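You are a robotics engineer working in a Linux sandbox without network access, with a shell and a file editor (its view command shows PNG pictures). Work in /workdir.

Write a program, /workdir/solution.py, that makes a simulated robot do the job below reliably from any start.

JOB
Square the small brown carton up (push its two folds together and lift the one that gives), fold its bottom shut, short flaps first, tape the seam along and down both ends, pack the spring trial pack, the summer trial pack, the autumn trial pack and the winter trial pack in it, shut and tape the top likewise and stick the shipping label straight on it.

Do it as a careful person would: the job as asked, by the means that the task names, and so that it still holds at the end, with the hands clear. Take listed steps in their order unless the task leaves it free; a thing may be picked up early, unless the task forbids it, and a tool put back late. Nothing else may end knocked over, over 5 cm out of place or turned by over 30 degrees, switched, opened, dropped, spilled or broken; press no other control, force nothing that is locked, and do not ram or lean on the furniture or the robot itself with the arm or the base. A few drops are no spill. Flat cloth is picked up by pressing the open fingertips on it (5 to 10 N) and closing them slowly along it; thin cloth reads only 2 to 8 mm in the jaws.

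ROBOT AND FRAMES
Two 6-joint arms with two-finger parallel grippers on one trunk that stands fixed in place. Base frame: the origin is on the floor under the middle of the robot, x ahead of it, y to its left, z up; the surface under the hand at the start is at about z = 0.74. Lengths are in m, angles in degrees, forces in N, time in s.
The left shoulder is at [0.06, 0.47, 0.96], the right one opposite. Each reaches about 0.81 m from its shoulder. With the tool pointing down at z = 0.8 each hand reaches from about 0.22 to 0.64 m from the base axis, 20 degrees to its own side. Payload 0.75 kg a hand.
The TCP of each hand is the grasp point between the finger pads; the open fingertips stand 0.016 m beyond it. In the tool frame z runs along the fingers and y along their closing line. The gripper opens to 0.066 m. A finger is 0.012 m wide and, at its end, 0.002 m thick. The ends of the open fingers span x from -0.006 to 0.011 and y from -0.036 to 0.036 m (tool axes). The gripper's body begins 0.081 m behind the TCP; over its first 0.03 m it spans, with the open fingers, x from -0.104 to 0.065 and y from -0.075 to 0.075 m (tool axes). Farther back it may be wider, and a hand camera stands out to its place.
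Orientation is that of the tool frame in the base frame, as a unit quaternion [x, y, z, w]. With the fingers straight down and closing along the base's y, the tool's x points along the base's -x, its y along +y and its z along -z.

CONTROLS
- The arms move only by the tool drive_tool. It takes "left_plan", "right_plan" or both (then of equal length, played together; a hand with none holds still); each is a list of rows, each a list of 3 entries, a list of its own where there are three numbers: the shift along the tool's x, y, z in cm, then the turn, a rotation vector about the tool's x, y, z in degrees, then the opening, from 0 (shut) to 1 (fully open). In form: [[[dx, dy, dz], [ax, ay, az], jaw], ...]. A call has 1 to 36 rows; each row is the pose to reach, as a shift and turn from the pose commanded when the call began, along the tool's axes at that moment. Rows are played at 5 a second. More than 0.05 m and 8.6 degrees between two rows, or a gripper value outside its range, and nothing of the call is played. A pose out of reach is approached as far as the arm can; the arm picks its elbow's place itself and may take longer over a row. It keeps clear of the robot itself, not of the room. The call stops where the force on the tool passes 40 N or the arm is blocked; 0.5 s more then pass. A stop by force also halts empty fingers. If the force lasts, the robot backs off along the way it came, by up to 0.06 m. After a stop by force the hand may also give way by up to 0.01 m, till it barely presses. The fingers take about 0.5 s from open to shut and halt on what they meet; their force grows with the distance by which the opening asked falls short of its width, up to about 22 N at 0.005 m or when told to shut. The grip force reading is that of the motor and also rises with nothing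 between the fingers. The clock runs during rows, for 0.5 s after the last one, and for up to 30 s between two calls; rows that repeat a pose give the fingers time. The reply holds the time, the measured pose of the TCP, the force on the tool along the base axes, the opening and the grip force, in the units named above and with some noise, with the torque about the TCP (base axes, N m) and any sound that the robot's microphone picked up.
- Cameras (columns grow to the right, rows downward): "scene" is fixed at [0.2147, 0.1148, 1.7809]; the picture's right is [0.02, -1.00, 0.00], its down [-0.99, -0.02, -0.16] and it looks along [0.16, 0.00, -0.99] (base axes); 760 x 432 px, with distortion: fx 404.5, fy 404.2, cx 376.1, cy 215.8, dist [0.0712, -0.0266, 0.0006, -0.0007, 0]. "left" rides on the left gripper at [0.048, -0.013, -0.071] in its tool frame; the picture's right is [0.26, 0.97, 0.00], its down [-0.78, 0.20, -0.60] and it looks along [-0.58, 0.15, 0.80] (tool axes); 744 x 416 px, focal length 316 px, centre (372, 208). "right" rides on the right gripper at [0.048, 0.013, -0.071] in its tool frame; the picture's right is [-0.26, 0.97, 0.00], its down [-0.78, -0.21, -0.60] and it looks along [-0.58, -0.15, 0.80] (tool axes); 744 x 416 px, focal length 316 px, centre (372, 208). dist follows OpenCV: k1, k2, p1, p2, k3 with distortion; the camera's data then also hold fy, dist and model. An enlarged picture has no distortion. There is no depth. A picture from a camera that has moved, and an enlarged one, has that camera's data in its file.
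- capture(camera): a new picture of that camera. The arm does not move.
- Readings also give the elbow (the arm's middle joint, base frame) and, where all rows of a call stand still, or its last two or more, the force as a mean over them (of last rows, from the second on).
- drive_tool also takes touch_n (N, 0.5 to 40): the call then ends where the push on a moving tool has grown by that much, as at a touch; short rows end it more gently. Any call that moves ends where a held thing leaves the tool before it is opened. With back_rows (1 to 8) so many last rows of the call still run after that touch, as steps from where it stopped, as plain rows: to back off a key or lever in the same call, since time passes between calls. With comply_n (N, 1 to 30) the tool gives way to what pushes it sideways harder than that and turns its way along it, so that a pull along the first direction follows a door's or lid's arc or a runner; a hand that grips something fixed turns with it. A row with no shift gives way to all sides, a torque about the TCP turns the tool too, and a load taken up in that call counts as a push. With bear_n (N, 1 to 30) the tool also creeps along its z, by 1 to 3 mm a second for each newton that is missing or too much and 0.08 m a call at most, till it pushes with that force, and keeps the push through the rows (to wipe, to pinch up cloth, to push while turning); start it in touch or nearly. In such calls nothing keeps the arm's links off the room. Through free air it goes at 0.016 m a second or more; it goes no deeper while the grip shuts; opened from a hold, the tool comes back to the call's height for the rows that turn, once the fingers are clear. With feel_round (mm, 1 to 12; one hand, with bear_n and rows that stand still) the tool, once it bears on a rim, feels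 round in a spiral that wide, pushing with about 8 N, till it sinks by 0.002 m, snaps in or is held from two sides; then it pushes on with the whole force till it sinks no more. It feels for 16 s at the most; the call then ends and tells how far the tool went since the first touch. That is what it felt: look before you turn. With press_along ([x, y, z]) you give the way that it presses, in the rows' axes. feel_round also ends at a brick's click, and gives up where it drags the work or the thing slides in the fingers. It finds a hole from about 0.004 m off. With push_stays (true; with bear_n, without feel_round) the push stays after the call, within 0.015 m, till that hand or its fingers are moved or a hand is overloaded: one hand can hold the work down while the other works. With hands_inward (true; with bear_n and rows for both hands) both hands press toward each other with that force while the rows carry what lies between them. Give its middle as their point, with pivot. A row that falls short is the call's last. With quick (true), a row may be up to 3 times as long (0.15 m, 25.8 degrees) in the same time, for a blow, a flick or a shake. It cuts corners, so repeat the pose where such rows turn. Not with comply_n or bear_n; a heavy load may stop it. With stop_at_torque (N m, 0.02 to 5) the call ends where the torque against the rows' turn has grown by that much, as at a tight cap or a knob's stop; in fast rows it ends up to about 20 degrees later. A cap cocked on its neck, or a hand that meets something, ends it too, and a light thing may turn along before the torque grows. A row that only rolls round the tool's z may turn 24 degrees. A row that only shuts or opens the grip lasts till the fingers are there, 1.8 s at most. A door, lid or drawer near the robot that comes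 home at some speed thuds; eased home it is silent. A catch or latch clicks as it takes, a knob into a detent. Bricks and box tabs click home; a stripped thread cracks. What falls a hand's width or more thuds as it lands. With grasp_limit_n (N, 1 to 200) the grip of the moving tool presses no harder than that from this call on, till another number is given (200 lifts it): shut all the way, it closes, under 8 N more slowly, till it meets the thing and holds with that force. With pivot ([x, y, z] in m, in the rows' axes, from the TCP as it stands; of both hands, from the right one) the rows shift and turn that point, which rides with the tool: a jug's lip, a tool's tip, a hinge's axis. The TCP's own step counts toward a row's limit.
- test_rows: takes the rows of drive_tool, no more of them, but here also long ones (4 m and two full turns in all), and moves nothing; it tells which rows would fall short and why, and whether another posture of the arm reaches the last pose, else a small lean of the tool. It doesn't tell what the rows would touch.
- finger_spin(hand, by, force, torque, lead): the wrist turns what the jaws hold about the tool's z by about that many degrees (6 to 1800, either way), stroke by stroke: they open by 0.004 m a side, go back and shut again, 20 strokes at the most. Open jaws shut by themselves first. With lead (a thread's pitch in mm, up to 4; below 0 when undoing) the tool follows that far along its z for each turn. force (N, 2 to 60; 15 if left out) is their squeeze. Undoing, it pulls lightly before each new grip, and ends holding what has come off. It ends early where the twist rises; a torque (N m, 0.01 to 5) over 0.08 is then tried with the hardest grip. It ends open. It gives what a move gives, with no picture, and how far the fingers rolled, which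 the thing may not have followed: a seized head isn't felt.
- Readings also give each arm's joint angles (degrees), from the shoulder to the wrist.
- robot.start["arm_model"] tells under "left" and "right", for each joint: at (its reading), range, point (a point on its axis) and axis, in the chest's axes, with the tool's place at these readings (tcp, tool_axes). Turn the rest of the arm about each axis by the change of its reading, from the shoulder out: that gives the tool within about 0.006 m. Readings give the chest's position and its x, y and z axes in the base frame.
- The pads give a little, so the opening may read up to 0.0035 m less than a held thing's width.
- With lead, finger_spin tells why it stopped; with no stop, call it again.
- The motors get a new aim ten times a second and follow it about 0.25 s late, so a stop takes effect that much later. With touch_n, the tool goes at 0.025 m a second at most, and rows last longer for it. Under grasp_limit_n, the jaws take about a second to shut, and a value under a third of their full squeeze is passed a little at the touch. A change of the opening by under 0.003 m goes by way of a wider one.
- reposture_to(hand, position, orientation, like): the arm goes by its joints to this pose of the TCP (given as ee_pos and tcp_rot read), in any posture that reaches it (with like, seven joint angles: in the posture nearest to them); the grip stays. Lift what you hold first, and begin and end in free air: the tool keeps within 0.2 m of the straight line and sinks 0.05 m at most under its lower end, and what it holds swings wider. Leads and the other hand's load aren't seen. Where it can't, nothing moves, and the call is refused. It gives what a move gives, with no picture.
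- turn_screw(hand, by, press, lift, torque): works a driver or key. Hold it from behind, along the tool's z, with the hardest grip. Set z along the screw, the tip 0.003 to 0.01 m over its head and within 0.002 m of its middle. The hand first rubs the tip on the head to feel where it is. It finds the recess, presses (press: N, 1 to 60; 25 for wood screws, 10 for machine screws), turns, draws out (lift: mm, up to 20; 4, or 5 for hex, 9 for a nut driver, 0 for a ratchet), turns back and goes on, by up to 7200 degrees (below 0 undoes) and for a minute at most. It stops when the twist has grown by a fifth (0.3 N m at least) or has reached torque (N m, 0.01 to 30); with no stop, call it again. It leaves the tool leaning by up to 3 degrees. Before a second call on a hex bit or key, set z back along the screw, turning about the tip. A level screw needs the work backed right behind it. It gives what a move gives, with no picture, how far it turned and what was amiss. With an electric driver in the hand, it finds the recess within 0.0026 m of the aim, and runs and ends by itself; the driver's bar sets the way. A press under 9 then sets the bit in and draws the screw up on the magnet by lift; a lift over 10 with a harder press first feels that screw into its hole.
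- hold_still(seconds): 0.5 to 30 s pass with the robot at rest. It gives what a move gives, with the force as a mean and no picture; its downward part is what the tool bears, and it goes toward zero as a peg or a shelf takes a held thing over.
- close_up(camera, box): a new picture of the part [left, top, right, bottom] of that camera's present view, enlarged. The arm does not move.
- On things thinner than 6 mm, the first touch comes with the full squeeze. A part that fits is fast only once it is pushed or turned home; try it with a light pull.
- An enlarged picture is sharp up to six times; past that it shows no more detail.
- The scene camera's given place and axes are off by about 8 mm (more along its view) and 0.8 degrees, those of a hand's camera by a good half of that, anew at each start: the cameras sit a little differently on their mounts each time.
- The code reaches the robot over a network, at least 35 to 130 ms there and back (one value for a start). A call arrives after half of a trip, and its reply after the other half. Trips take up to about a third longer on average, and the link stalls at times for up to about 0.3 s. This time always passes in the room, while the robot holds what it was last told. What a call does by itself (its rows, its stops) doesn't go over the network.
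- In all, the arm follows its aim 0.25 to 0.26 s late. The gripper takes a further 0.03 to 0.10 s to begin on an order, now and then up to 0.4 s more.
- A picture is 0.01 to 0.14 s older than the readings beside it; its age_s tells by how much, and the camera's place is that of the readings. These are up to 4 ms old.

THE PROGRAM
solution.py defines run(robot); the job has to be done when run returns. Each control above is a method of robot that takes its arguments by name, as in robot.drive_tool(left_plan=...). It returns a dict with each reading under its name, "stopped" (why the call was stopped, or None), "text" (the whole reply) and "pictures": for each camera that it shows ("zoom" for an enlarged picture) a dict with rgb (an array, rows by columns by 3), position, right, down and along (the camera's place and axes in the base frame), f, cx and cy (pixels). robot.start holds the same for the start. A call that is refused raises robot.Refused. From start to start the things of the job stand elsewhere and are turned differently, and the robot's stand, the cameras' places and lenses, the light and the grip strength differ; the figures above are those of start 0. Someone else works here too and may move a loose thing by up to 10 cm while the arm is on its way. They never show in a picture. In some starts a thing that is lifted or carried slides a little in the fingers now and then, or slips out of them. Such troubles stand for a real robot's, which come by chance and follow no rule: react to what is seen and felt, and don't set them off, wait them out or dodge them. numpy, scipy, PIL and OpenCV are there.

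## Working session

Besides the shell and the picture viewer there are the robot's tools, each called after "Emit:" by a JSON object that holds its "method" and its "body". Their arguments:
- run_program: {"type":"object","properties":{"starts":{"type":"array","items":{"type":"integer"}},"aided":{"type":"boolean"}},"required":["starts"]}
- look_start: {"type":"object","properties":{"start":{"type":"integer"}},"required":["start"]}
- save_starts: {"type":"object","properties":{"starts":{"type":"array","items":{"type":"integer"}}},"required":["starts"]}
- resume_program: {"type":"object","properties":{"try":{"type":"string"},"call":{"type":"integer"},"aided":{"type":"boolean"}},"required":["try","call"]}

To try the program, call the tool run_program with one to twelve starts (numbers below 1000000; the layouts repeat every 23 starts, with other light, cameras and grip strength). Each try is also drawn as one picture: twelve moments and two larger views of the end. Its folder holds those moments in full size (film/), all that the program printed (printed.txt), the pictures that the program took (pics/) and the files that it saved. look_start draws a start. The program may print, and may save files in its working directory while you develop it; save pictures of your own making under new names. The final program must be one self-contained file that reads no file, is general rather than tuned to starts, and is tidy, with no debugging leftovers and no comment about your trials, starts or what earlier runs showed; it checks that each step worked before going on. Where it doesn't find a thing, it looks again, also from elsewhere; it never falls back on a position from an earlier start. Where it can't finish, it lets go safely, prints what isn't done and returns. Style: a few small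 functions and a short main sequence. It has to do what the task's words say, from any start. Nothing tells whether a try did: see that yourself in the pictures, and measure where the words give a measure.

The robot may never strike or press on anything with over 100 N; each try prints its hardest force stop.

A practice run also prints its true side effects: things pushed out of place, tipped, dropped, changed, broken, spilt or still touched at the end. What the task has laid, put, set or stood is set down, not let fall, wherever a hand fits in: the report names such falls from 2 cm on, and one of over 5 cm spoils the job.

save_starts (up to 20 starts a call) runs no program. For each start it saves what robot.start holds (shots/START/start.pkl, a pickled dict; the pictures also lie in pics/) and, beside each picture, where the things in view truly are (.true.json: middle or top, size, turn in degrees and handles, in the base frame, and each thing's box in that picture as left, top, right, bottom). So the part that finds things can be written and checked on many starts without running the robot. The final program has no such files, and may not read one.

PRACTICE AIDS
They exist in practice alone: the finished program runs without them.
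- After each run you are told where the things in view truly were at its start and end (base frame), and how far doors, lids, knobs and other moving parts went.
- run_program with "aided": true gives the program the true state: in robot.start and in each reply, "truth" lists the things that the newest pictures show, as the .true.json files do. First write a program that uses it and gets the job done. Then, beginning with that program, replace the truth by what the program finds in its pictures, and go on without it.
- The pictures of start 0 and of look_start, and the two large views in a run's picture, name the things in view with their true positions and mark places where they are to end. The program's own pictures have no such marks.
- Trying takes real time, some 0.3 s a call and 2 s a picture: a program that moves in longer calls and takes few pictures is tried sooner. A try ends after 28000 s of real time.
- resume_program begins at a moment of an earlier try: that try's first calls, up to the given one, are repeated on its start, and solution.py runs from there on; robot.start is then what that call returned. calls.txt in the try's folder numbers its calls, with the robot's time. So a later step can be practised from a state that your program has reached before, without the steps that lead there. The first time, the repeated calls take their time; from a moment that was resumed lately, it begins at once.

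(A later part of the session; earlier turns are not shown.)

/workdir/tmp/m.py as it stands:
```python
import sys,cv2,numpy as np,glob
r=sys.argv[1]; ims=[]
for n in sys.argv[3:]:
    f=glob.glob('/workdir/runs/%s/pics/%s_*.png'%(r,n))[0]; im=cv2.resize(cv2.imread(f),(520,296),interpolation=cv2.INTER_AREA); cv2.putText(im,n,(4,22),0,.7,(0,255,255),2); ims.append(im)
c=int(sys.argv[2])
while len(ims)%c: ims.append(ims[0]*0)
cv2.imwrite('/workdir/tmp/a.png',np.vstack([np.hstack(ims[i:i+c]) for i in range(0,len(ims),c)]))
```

View /workdir/tmp/a.png

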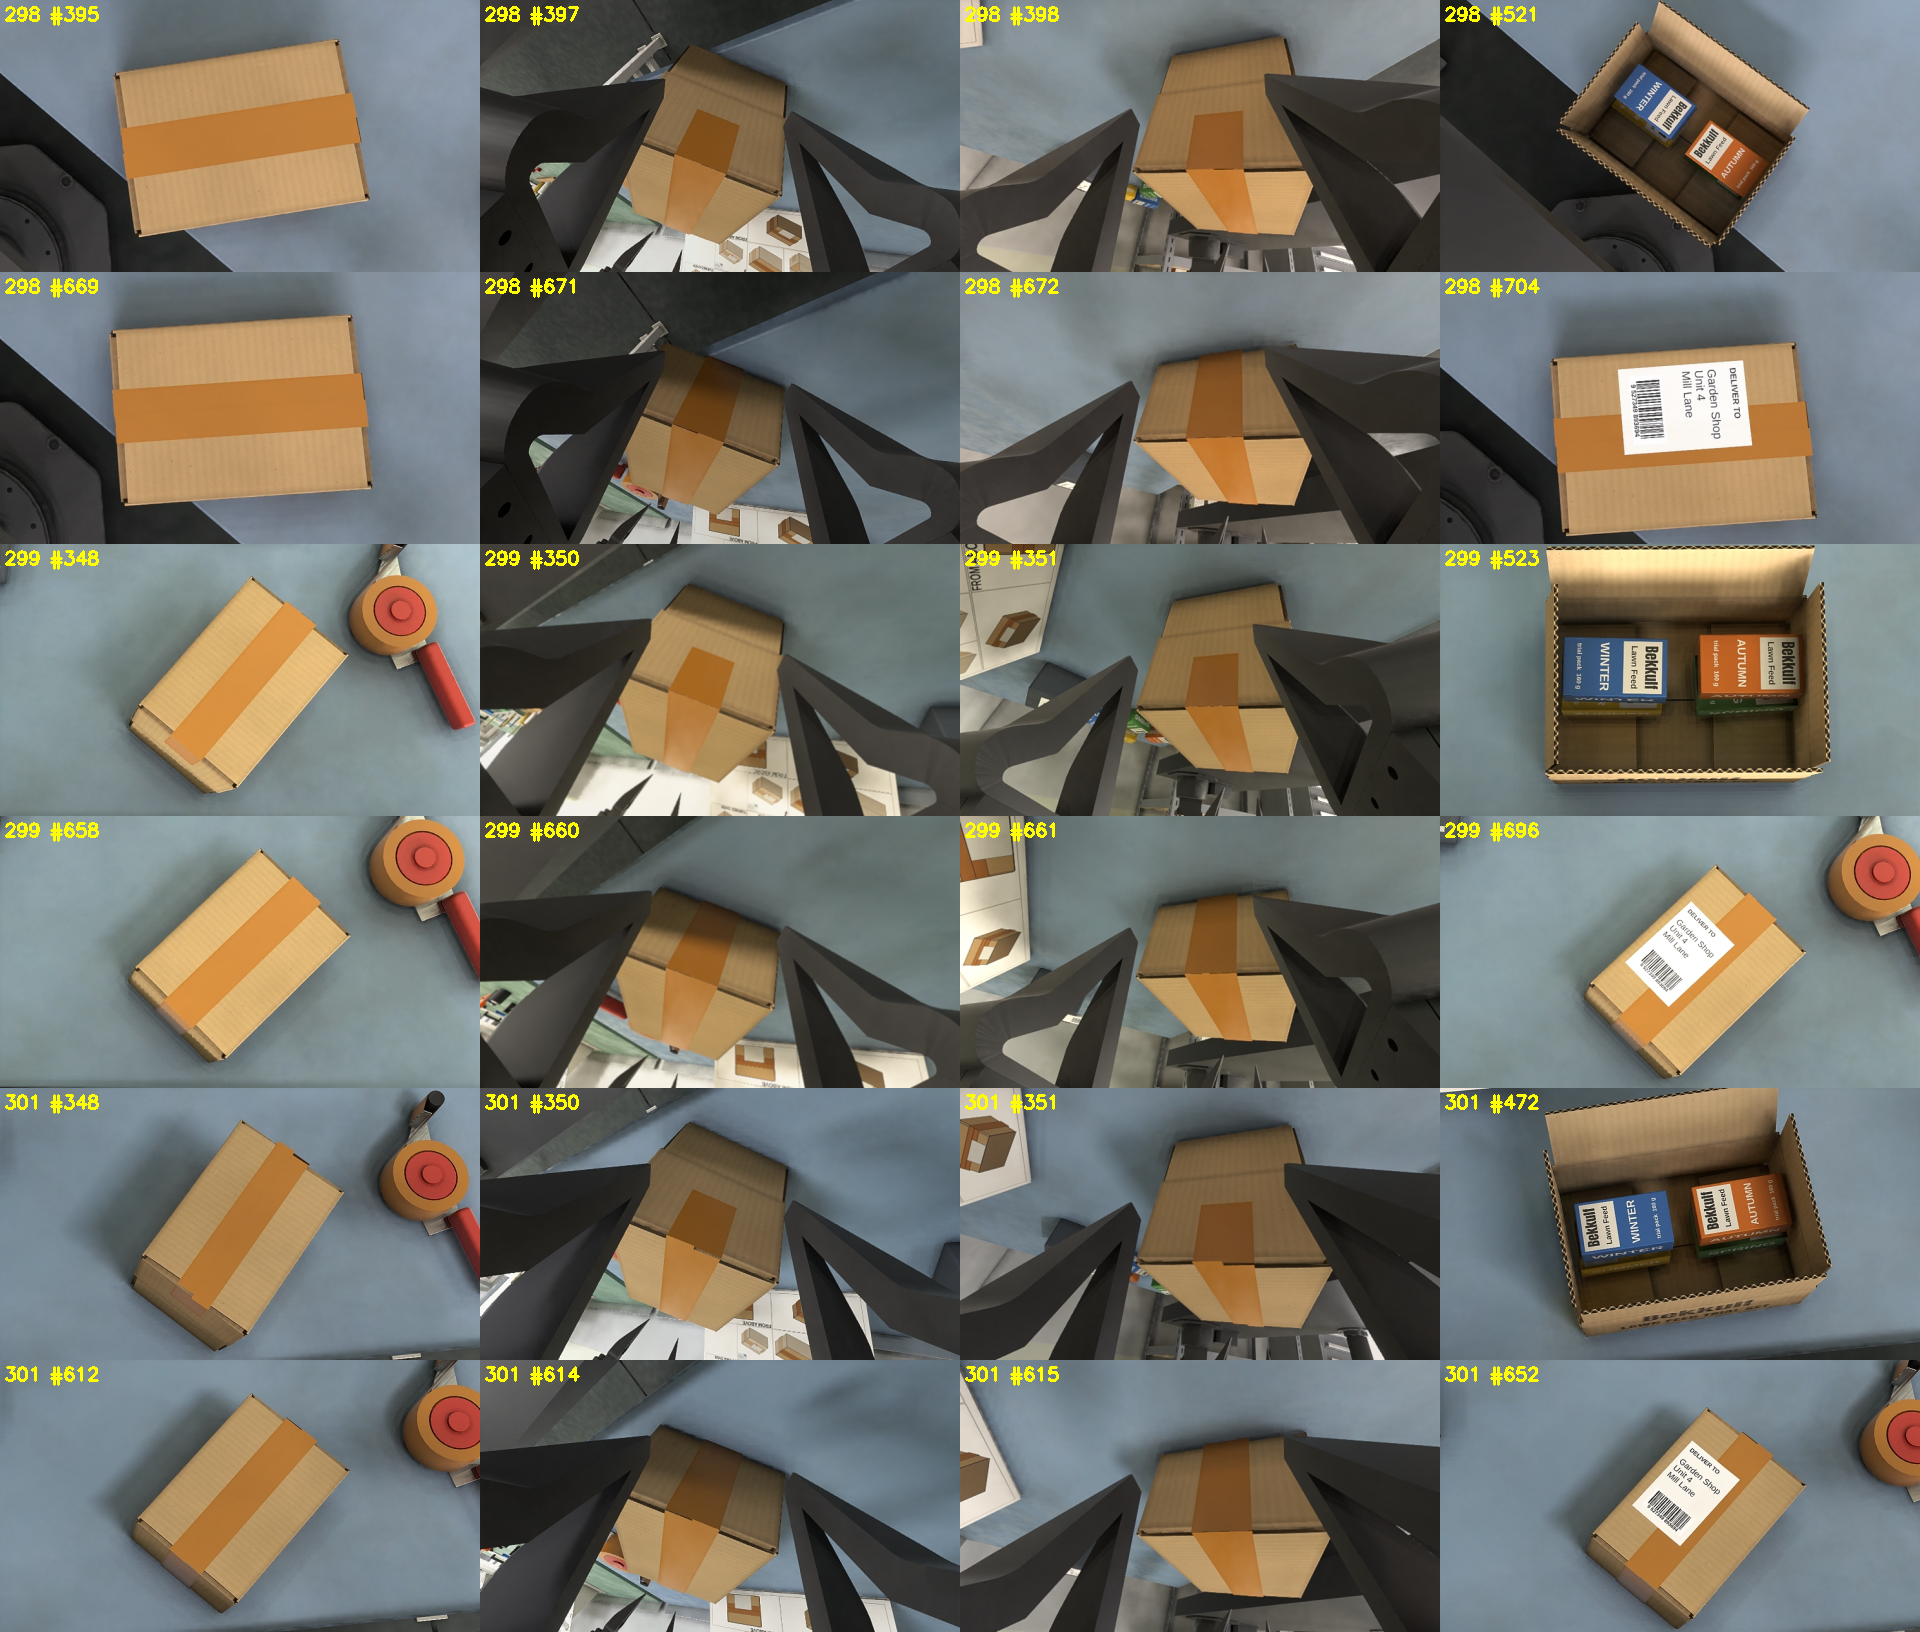

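View /workdir/tmp/b.png

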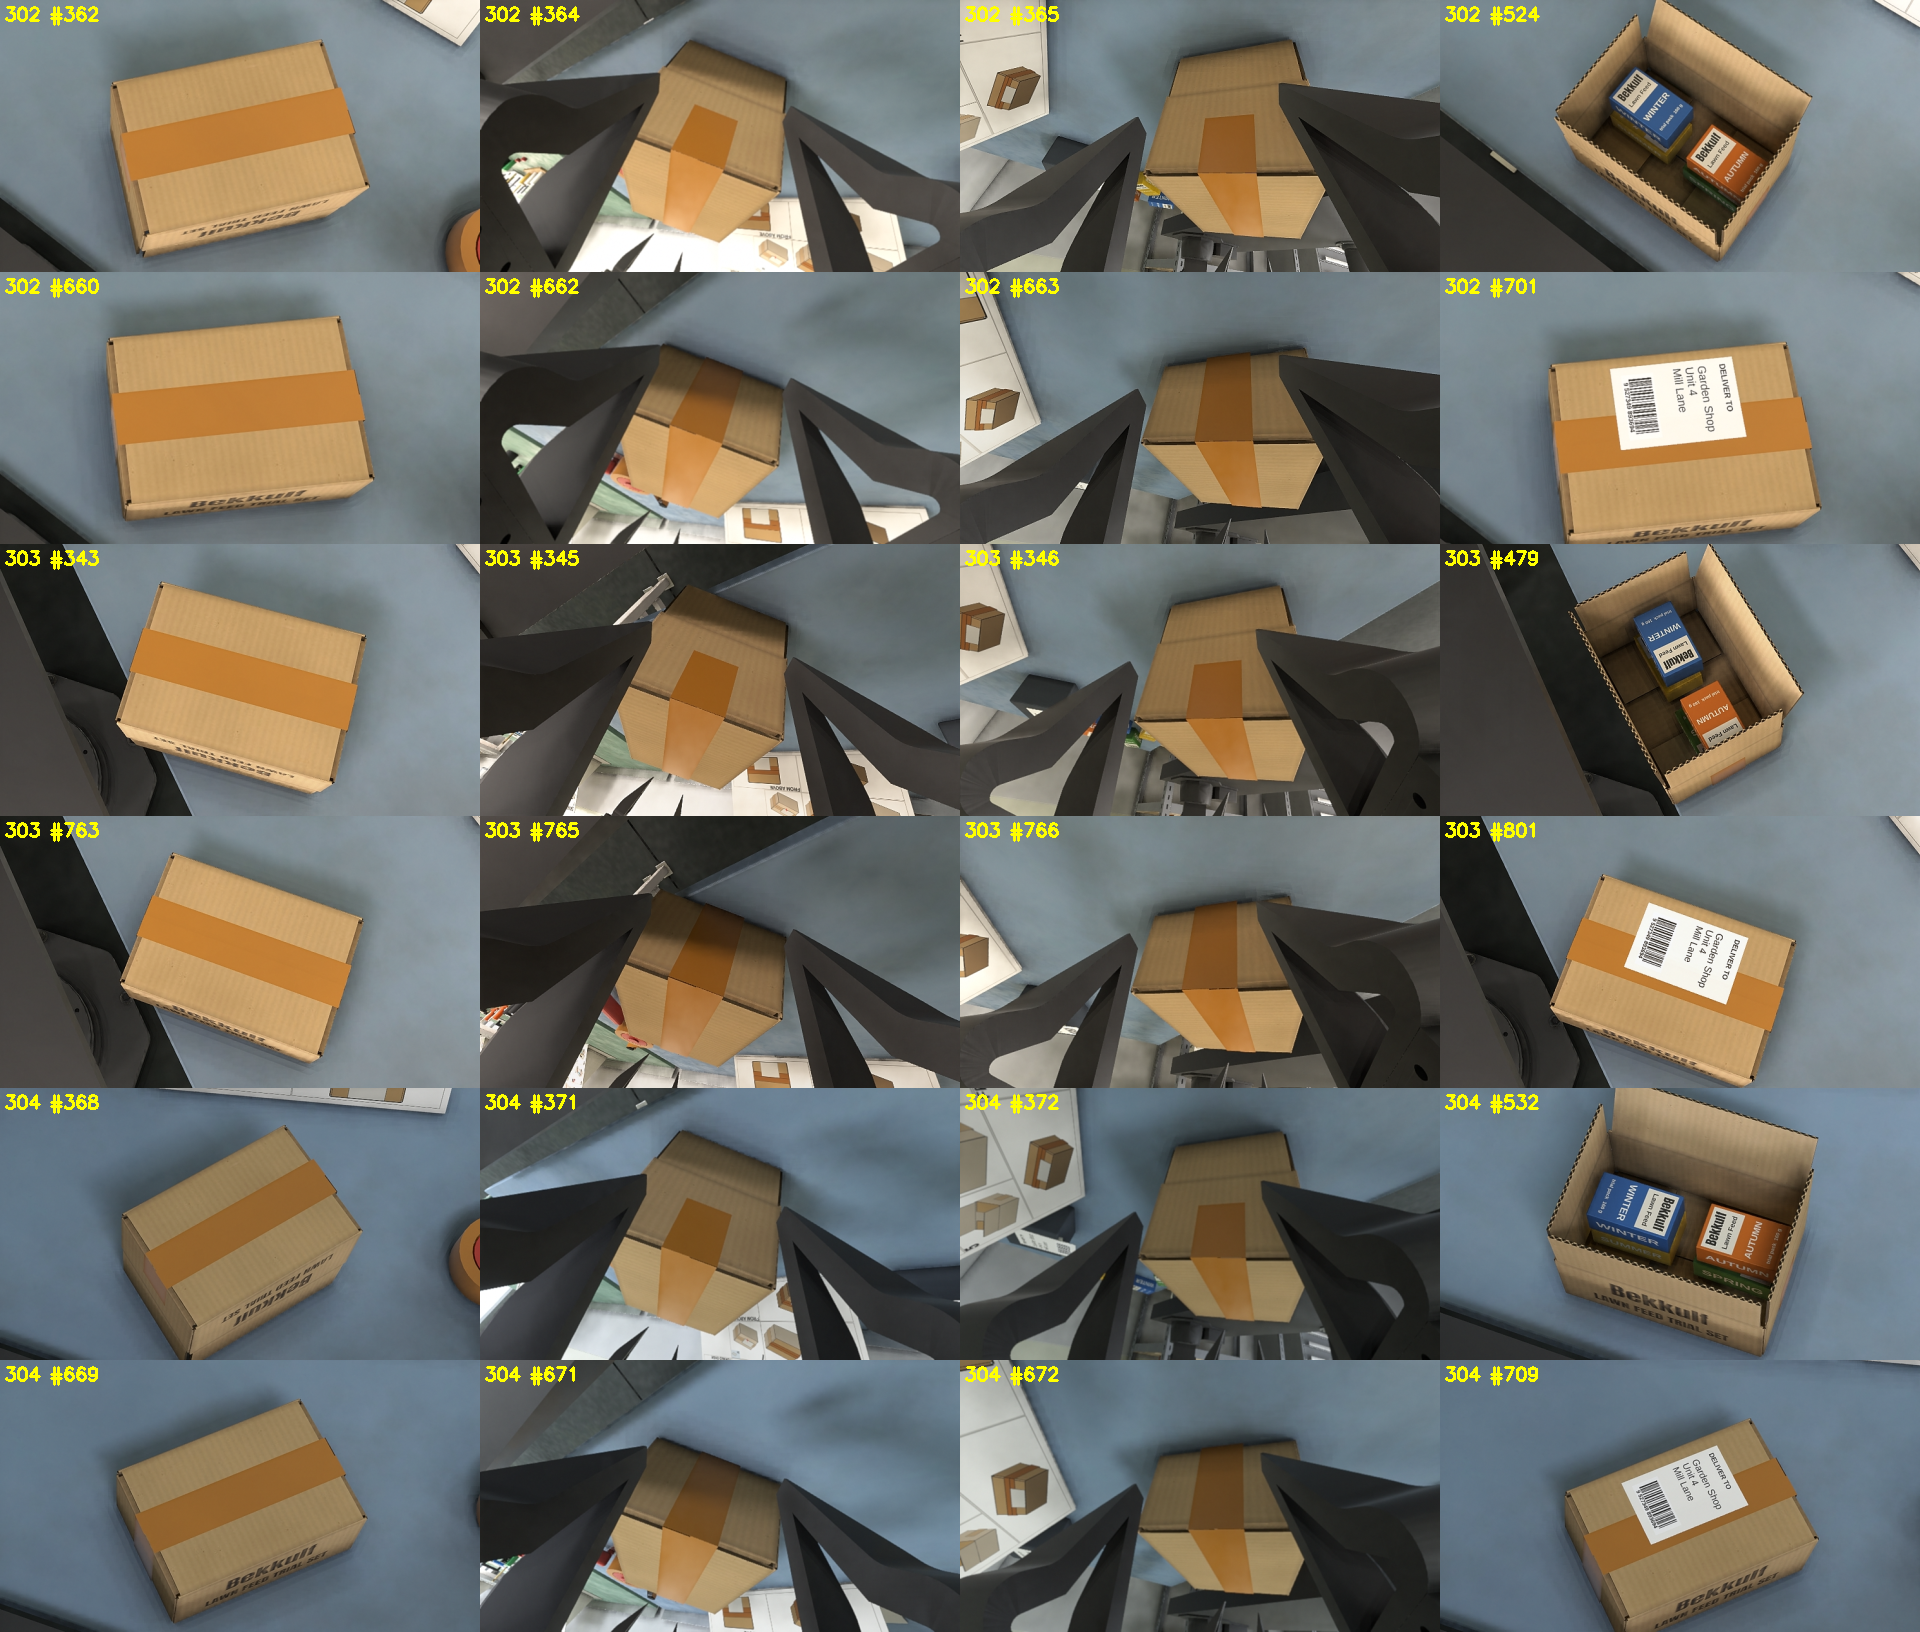

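View /workdir/tmp/c.png

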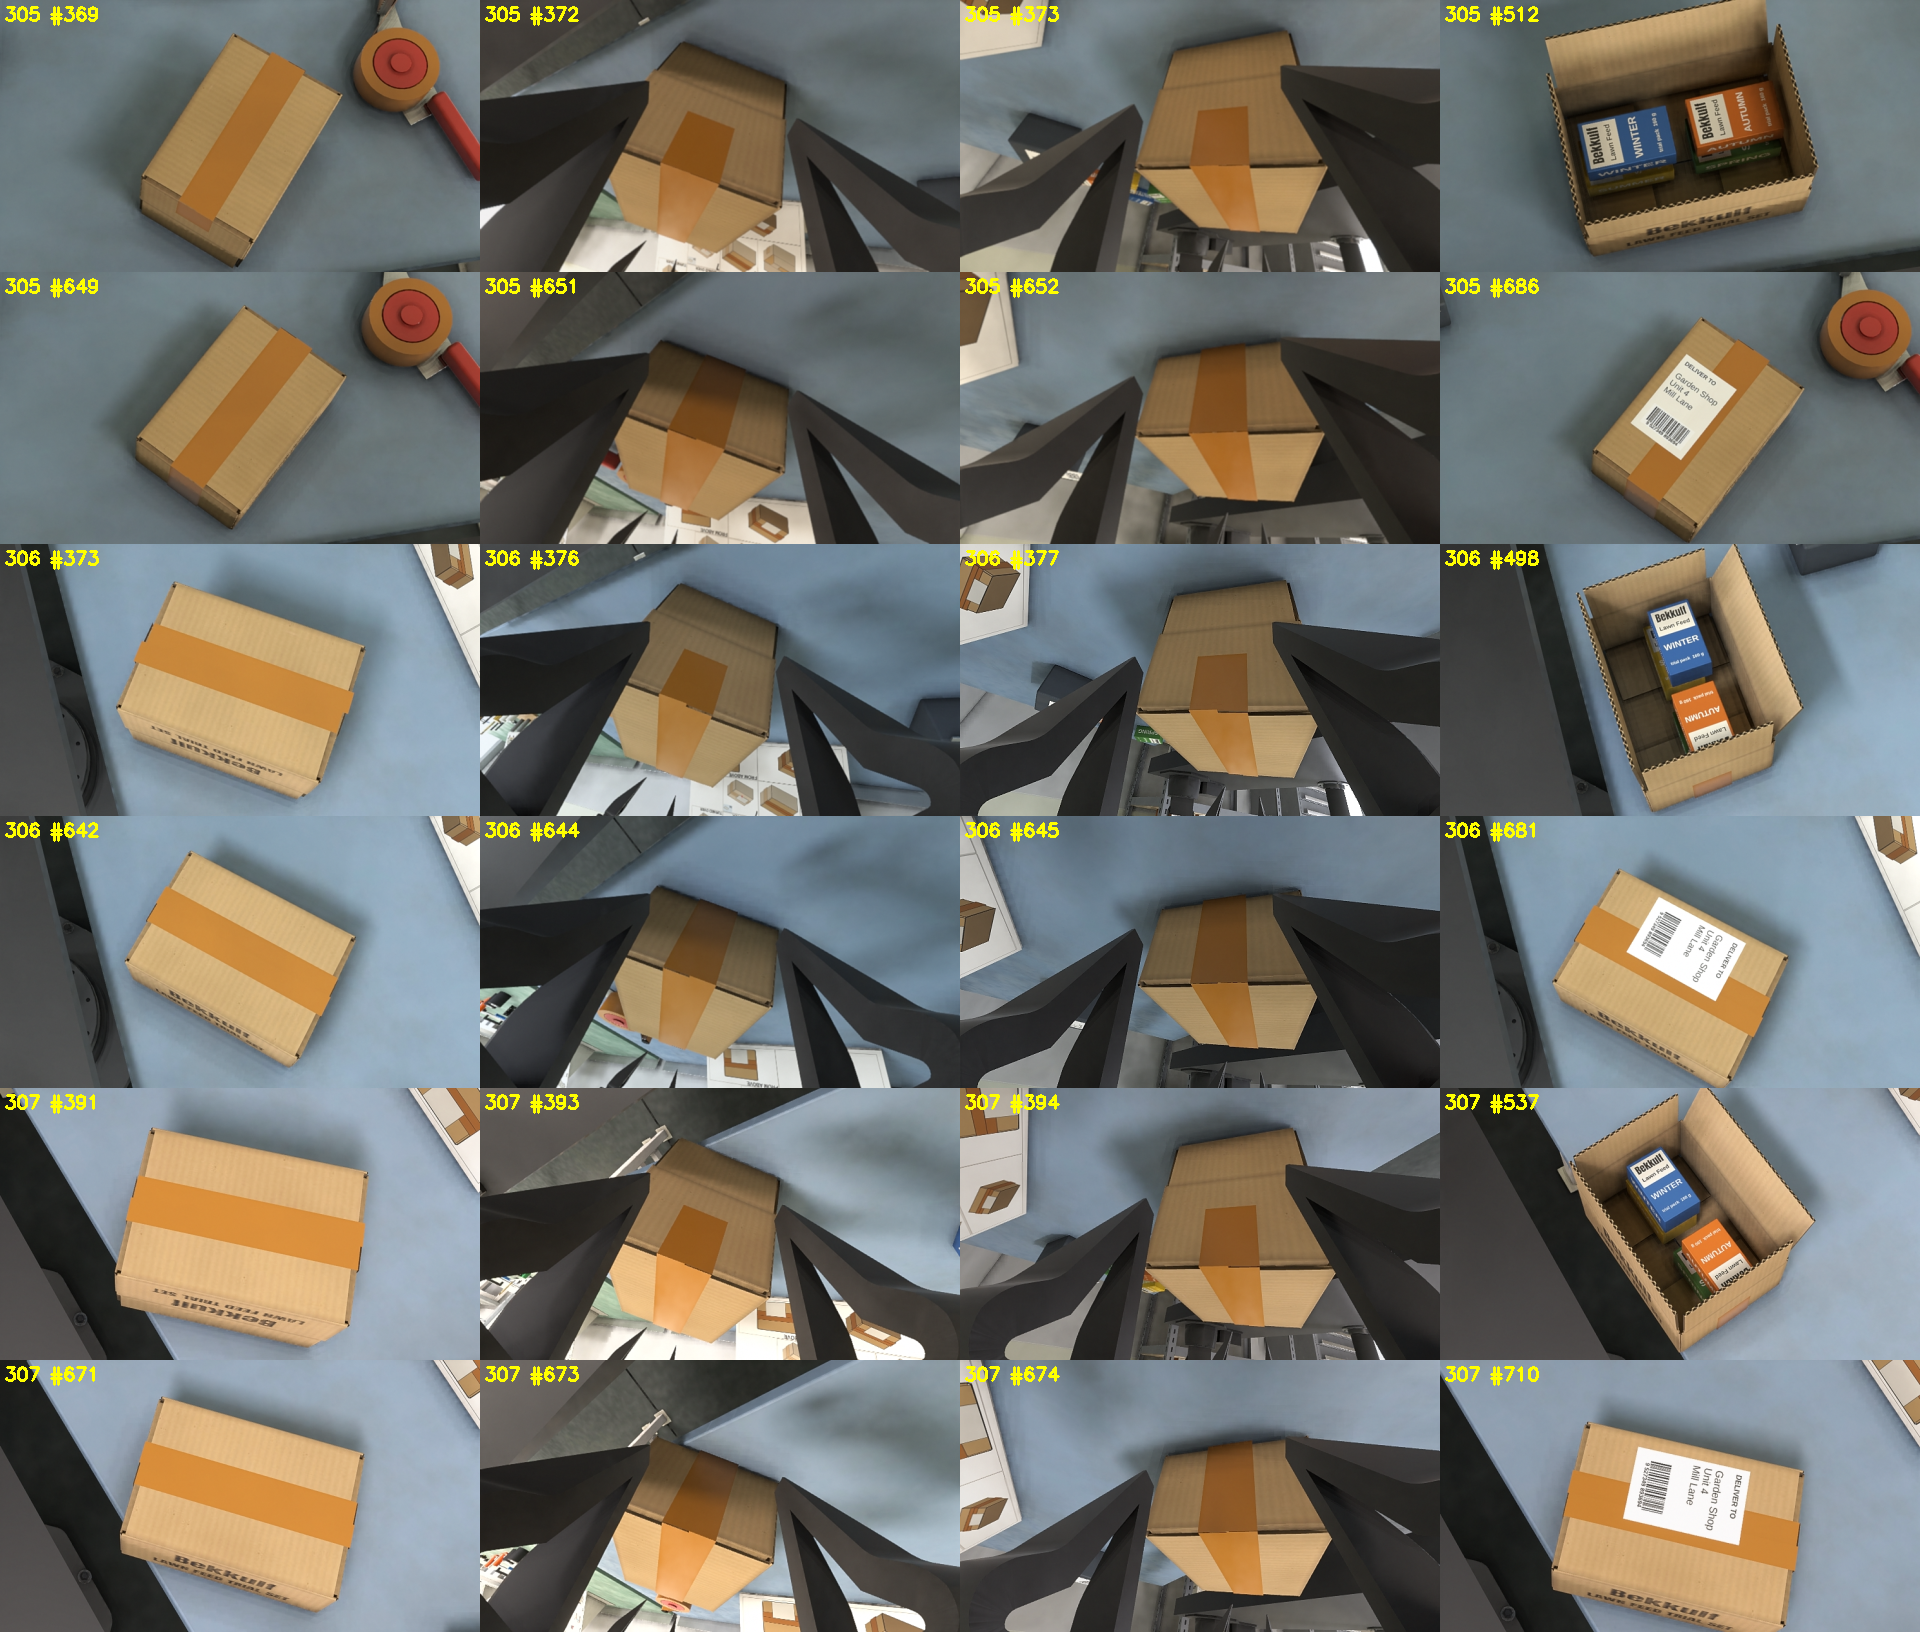

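View /workdir/tmp/d.png

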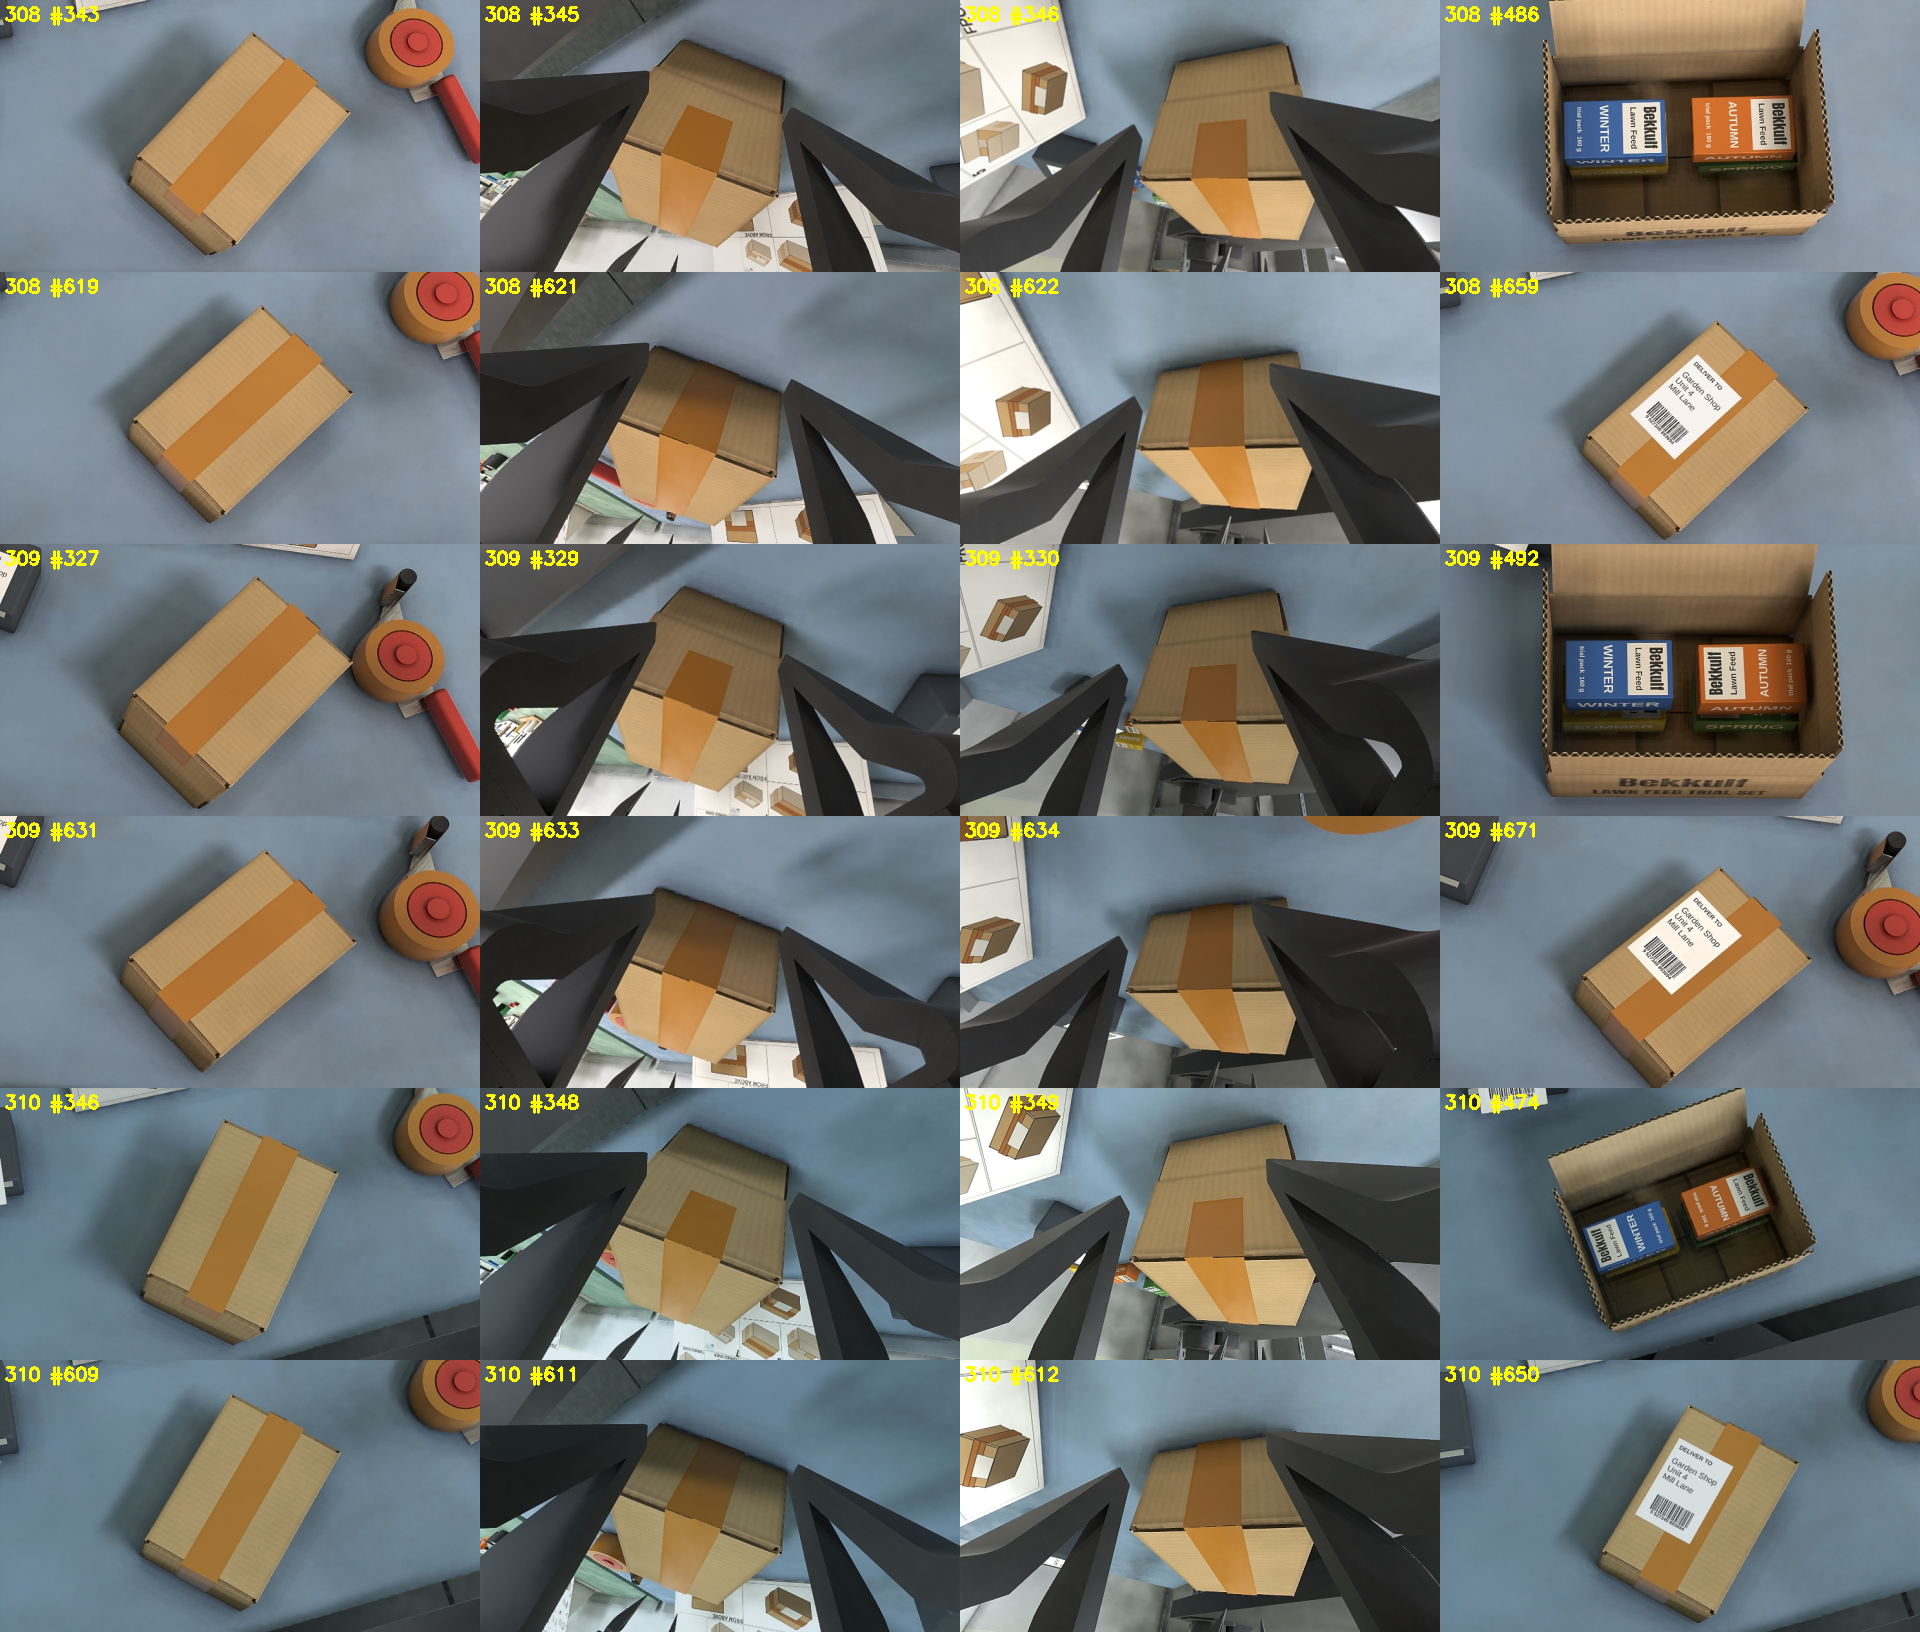

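```bash
cd /workdir && python3 tmp/m.py 108_start303 3 638 640 641 763 765 766 && cp tmp/a.png tmp/e.png; ls runs/108_start298; grep -il "fell\|fall" runs/108_start*/calls.txt runs/108_start*/printed.txt; grep -c -i "thud" runs/108_start*/calls.txt; head -5 runs/108_start299/calls.txt
```

```text
calls.txt
film
film.png
pics
printed.txt
solution.py
runs/108_start298/calls.txt:0
runs/108_start299/calls.txt:0
runs/108_start301/calls.txt:0
runs/108_start302/calls.txt:0
runs/108_start303/calls.txt:0
runs/108_start304/calls.txt:0
runs/108_start305/calls.txt:0
runs/108_start306/calls.txt:0
runs/108_start307/calls.txt:0
runs/108_start308/calls.txt:0
runs/108_start309/calls.txt:0
runs/108_start310/calls.txt:0
1 0.1 s capture
2 3.3 s drive_tool
3 9.9 s drive_tool
4 9.9 s close_up
5 15.4 s drive_tool
```

View /workdir/tmp/e.png

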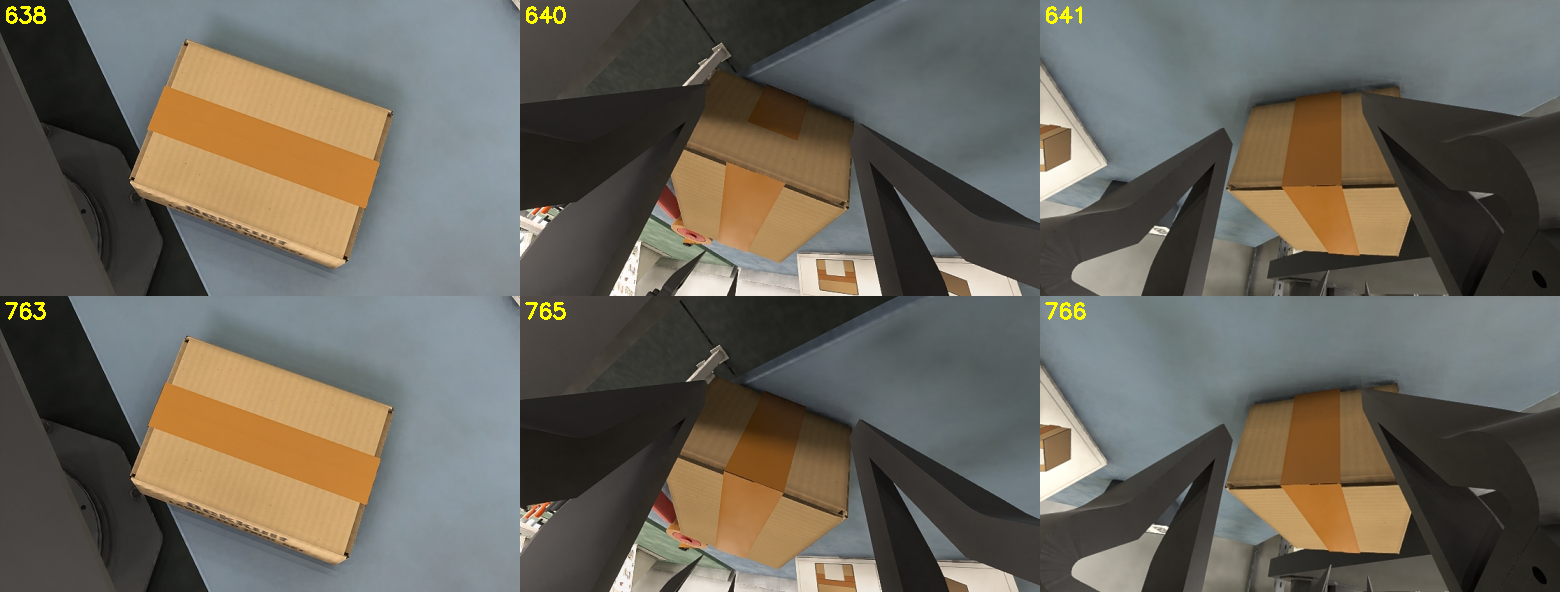

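```bash
cd /workdir && cmp solution.py runs/108_start298/solution.py && grep -nE "\blog\(|\.note\(|def note|truth|open\(|imwrite|pickle|sleep|getcwd" solution.py; grep -n "^import\|^from\|print(" solution.py; sed -n 1,25p solution.py
```

```text
404:        self.chroma = np.log((smooth[..., ::2] + 2) / (smooth[..., 1:2] + 2))
499:        tone = np.log(colour.mean(axis=2) + 1.2 * np.ptp(colour, axis=2) + 8)
793:        lines = cv2.morphologyEx(np.log(view.light + 6), cv2.MORPH_BLACKHAT, np.ones((size, size), np.uint8))
869:            tone = np.log(np.float32(view.sample(view.rgb, top[np.cumprod(red > red[0] - 0.1) > 0])) + 6)
1:import re
3:import cv2
4:import numpy as np
5:from scipy.optimize import least_squares
6:from scipy.spatial.transform import Rotation
1031:            print("%s: %s" % (step.__name__.replace("_", " "), trouble))
1907:    print("The label lies %.1f degrees off the carton's length." % abs(heading((inv(B) @ L)[:3, 0])))
1928:            print("Not done: " + ", ".join(dict.fromkeys(what for what, *_ in STEPS[done:])) + ".")
1930:    print("The carton is packed, taped and labelled.")
import re

import cv2
import numpy as np
from scipy.optimize import least_squares
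from scipy.spatial.transform import Rotation

SIDES = ("left", "right")
TABLE = 0.74
TIP = 0.016                      # fingertips beyond the TCP
JAW = 0.066                      # widest opening
LIMITS = np.array([[-175, 175], [-104, 70], [2, 178], [-175, 175], [-105, 126], [-175, 175]], float)
UPPER, CRANK, FORE, HAND = 0.3059, 11.23, 0.3, 0.2
X, Y, Z = np.eye(3)
STIFF = np.radians([68, 320, 300, 120, 200, 1000])       # of the joints, in N m per degree
EASY = np.array([0, 0, 90, 0, 60, 0.0])


class Failed(Exception):
    """A step of the job cannot be done."""


class Stopped(Failed):
    """A move has ended early."""
```

Emit:
{"method": "run_program", "body": {"starts": [311,312,313,314,315,316,317,318,319,320,323]}}

```text
start 311: the program ran to its end; ended at 1099 s after 670 calls; force stops 0; side effects: none; picture: runs/109_start311/film.png
truly, at the start (base frame, m): spring trial pack middle [0.336, 0.341, 0.76], turned 54.0 degrees; small brown carton inside top [0.325, -0.068, 0.818], turned -82.0 degrees; summer trial pack middle [0.368, 0.179, 0.76], turned 5.0 degrees; autumn trial pack middle [0.467, 0.372, 0.76], turned 123.0 degrees; winter trial pack middle [0.468, 0.219, 0.76], turned -4.0 degrees; shipping label middle [0.566, 0.208, 0.815], turned -107.0 degrees; small brown carton left wall middle [0.365, -0.028, 0.748], turned to 2.0 degrees (shut 90.0, open 0.0); small brown carton left bottom flap middle [0.281, -0.039, 0.748], turned to 0.0 degrees (shut 90.0, open 0.0); small brown carton front bottom flap middle [0.281, -0.074, 0.742], turned to 0.0 degrees (shut 90.0, open 0.0); small brown carton left top flap middle [0.449, -0.016, 0.748], turned to 0.0 degrees (shut 90.0, open 0.0); small brown carton front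 top flap middle [0.458, -0.051, 0.742], turned to 0.0 degrees (shut 90.0, open 0.0); small brown carton back wall middle [0.39, -0.211, 0.751], turned to 178.0 degrees (shut 90.0, open 0.0); small brown carton back bottom flap middle [0.302, -0.223, 0.751], turned to 0.0 degrees (shut 90.0, open 0.0); small brown carton back top flap middle [0.478, -0.199, 0.751], turned to 0.0 degrees (shut 90.0, open 0.0); label feeder middle [0.591, 0.201, 0.777], turned -107.0 degrees
truly, at the end (base frame, m): small brown carton middle [0.424, -0.084, 0.792], turned -46.0 degrees; shipping label middle [0.396, -0.121, 0.845], turned -136.0 degrees; small brown carton back top flap middle [0.342, -0.165, 0.843], turned to 89.8 degrees (shut 90.0, open 0.0); small brown carton back wall middle [0.314, -0.192, 0.792], turned to 90.8 degrees (shut 90.0, open 0.0); small brown carton right top flap middle [0.42, -0.192, 0.839], turned to 90.0 degrees (shut 90.0, open 0.0); small brown carton right wall middle [0.446, -0.219, 0.792], turned to 89.2 degrees (shut 90.0, open 0.0); small brown carton front top flap middle [0.397, -0.111, 0.843], turned to 90.3 degrees (shut 90.0, open 0.0); small brown carton left top flap middle [0.319, -0.084, 0.839], turned to 90.0 degrees (shut 90.0, open 0.0); small brown carton left wall middle [0.292, -0.057, 0.792], turned to 89.2 degrees (shut 90.0, open 0.0); red tape gun middle [0.6, -0.476, 0.769], turned -25.0 degrees
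truly, parts that move: small brown carton left wall turns from 90 (shut) to 0 (open) degrees: 2 at the start, 2 to 135 on the way, 89.2 at the end; small brown carton left bottom flap turns from 90 (shut) to 0 (open) degrees: 0 at the start, -8.5 to 104.1 on the way, 89.7 at the end; small brown carton front bottom flap turns from 90 (shut) to 0 (open) degrees: 0 at the start, -1.4 to 90.3 on the way, 90 at the end; small brown carton left top flap turns from 90 (shut) to 0 (open) degrees: 0 at the start, 0 to 98.1 on the way, 90 at the end; small brown carton front top flap turns from 90 (shut) to 0 (open) degrees: 0 at the start, -54 to 90.3 on the way, 90.3 at the end; small brown carton back wall turns from 90 (shut) to 0 (open) degrees: 178 at the start, 45 to 178 on the way, 90.8 at the end; small brown carton back bottom flap turns from 90 (shut) to 0 (open) degrees: 0 at the start, -1.5 to 90.3 on the way, 90 at the end; small brown carton back top flap turns from 90 (shut) to 0 (open) degrees: 0 at the start, -4.2 to 90.3 on the way, 89.8 at the end
set aside: the fingers do not get at the winter pack
pack: the summer pack is not between the fingers
The label lies 0.1 degrees off the carton's length.
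The carton is packed, taped and labelled.

start 312: the program ran to its end; ended at 1054 s after 620 calls; force stops 0; side effects: none; picture: runs/109_start312/film.png
truly, at the start (base frame, m): spring trial pack middle [0.492, 0.397, 0.76], turned -111.0 degrees; small brown carton inside top [0.477, -0.011, 0.818], turned 170.0 degrees; summer trial pack middle [0.332, 0.201, 0.76], turned -103.0 degrees; autumn trial pack middle [0.311, 0.329, 0.76], turned 144.0 degrees; winter trial pack middle [0.474, 0.22, 0.76], turned -144.0 degrees; shipping label middle [0.613, 0.222, 0.815], turned -72.0 degrees; small brown carton back wall middle [0.321, -0.028, 0.751], turned to 178.0 degrees (shut 90.0, open 0.0); small brown carton back top flap middle [0.306, -0.116, 0.751], turned to 0.0 degrees (shut 90.0, open 0.0); small brown carton back bottom flap middle [0.337, 0.059, 0.751], turned to 0.0 degrees (shut 90.0, open 0.0); small brown carton front top flap middle [0.454, -0.142, 0.742], turned to 0.0 degrees (shut 90.0, open 0.0); small brown carton front bottom flap middle [0.484, 0.033, 0.742], turned to 0.0 degrees (shut 90.0, open 0.0); small brown carton left wall middle [0.504, -0.061, 0.748], turned to 2.0 degrees (shut 90.0, open 0.0); small brown carton left top flap middle [0.489, -0.144, 0.748], turned to 0.0 degrees (shut 90.0, open 0.0); small brown carton left bottom flap middle [0.518, 0.023, 0.748], turned to 0.0 degrees (shut 90.0, open 0.0); label feeder middle [0.637, 0.23, 0.777], turned -72.0 degrees
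truly, at the end (base frame, m): small brown carton middle [0.431, -0.092, 0.792], turned -48.0 degrees; shipping label middle [0.393, -0.127, 0.845], turned -138.0 degrees; red tape gun middle [0.485, -0.487, 0.769], turned 13.0 degrees; small brown carton back wall middle [0.319, -0.197, 0.792], turned to 91.0 degrees (shut 90.0, open 0.0); small brown carton back top flap middle [0.347, -0.172, 0.843], turned to 89.8 degrees (shut 90.0, open 0.0); small brown carton right top flap middle [0.424, -0.2, 0.839], turned to 90.0 degrees (shut 90.0, open 0.0); small brown carton right wall middle [0.45, -0.227, 0.792], turned to 89.0 degrees (shut 90.0, open 0.0)
truly, parts that move: small brown carton back wall turns from 90 (shut) to 0 (open) degrees: 178 at the start, 45 to 178 on the way, 91 at the end; small brown carton back top flap turns from 90 (shut) to 0 (open) degrees: 0 at the start, -3.1 to 90.3 on the way, 89.8 at the end; small brown carton back bottom flap turns from 90 (shut) to 0 (open) degrees: 0 at the start, 0 to 90.3 on the way, 90 at the end; small brown carton front top flap turns from 90 (shut) to 0 (open) degrees: 0 at the start, -48.7 to 90.3 on the way, 90.3 at the end; small brown carton front bottom flap turns from 90 (shut) to 0 (open) degrees: 0 at the start, -0.4 to 90.3 on the way, 90 at the end; small brown carton left wall turns from 90 (shut) to 0 (open) degrees: 2 at the start, 2 to 135 on the way, 89 at the end; small brown carton left top flap turns from 90 (shut) to 0 (open) degrees: 0 at the start, 0 to 98 on the way, 90 at the end; small brown carton left bottom flap turns from 90 (shut) to 0 (open) degrees: 0 at the start, -6.5 to 104.8 on the way, 89.7 at the end
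The label lies 0.3 degrees off the carton's length.
The carton is packed, taped and labelled.

start 313: the program ran to its end; ended at 1064 s after 633 calls; force stops 0; side effects: none; picture: runs/109_start313/film.png
truly, at the start (base frame, m): small brown carton middle [0.462, -0.097, 0.742], turned -69.0 degrees; spring trial pack middle [0.413, 0.293, 0.76], turned -151.0 degrees; small brown carton inside top [0.42, -0.113, 0.818], turned -69.0 degrees; summer trial pack middle [0.403, 0.133, 0.76], turned -70.0 degrees; autumn trial pack middle [0.547, 0.334, 0.76], turned -167.0 degrees; winter trial pack middle [0.548, 0.189, 0.76], turned -131.0 degrees; shipping label middle [0.674, 0.184, 0.815], turned -108.0 degrees; small brown carton left bottom flap middle [0.37, -0.095, 0.748], turned to 0.0 degrees (shut 90.0, open 0.0); small brown carton front bottom flap middle [0.379, -0.129, 0.742], turned to 0.0 degrees (shut 90.0, open 0.0); small brown carton left wall middle [0.449, -0.064, 0.748], turned to 2.0 degrees (shut 90.0, open 0.0); small brown carton left top flap middle [0.528, -0.033, 0.748], turned to 0.0 degrees (shut 90.0, open 0.0); small brown carton front top flap middle [0.545, -0.065, 0.742], turned to 0.0 degrees (shut 90.0, open 0.0); small brown carton back bottom flap middle [0.433, -0.269, 0.751], turned to 0.0 degrees (shut 90.0, open 0.0); small brown carton back wall middle [0.516, -0.237, 0.751], turned to 178.0 degrees (shut 90.0, open 0.0); small brown carton back top flap middle [0.598, -0.205, 0.751], turned to 0.0 degrees (shut 90.0, open 0.0); label feeder middle [0.699, 0.175, 0.777], turned -108.0 degrees
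truly, at the end (base frame, m): small brown carton middle [0.458, -0.093, 0.792], turned -47.0 degrees; shipping label middle [0.424, -0.126, 0.845], turned -136.0 degrees; small brown carton back top flap middle [0.375, -0.173, 0.843], turned to 90.0 degrees (shut 90.0, open 0.0); small brown carton back wall middle [0.347, -0.199, 0.792], turned to 90.8 degrees (shut 90.0, open 0.0); small brown carton right top flap middle [0.452, -0.2, 0.839], turned to 90.0 degrees (shut 90.0, open 0.0); small brown carton right wall middle [0.479, -0.228, 0.792], turned to 89.2 degrees (shut 90.0, open 0.0); red tape gun middle [0.516, -0.493, 0.769], turned -27.0 degrees; small brown carton left top flap middle [0.352, -0.092, 0.839], turned to 90.0 degrees (shut 90.0, open 0.0); small brown carton front top flap middle [0.43, -0.119, 0.843], turned to 90.3 degrees (shut 90.0, open 0.0); small brown carton left wall middle [0.326, -0.064, 0.792], turned to 89.2 degrees (shut 90.0, open 0.0)
truly, parts that move: small brown carton left bottom flap turns from 90 (shut) to 0 (open) degrees: 0 at the start, -6.9 to 104.9 on the way, 89.7 at the end; small brown carton front bottom flap turns from 90 (shut) to 0 (open) degrees: 0 at the start, -0.2 to 90.3 on the way, 90 at the end; small brown carton left wall turns from 90 (shut) to 0 (open) degrees: 2 at the start, 2 to 135 on the way, 89.2 at the end; small brown carton left top flap turns from 90 (shut) to 0 (open) degrees: 0 at the start, 0 to 98 on the way, 90 at the end; small brown carton front top flap turns from 90 (shut) to 0 (open) degrees: 0 at the start, -51.7 to 90.3 on the way, 90.3 at the end; small brown carton back bottom flap turns from 90 (shut) to 0 (open) degrees: 0 at the start, 0 to 90.3 on the way, 90 at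 the end; small brown carton back wall turns from 90 (shut) to 0 (open) degrees: 178 at the start, 45 to 178 on the way, 90.8 at the end; small brown carton back top flap turns from 90 (shut) to 0 (open) degrees: 0 at the start, -4.2 to 90.3 on the way, 90 at the end
The label lies 0.3 degrees off the carton's length.
The carton is packed, taped and labelled.

start 314: the program ran to its end; ended at 1098 s after 622 calls; force stops 0; side effects: none; picture: runs/109_start314/film.png
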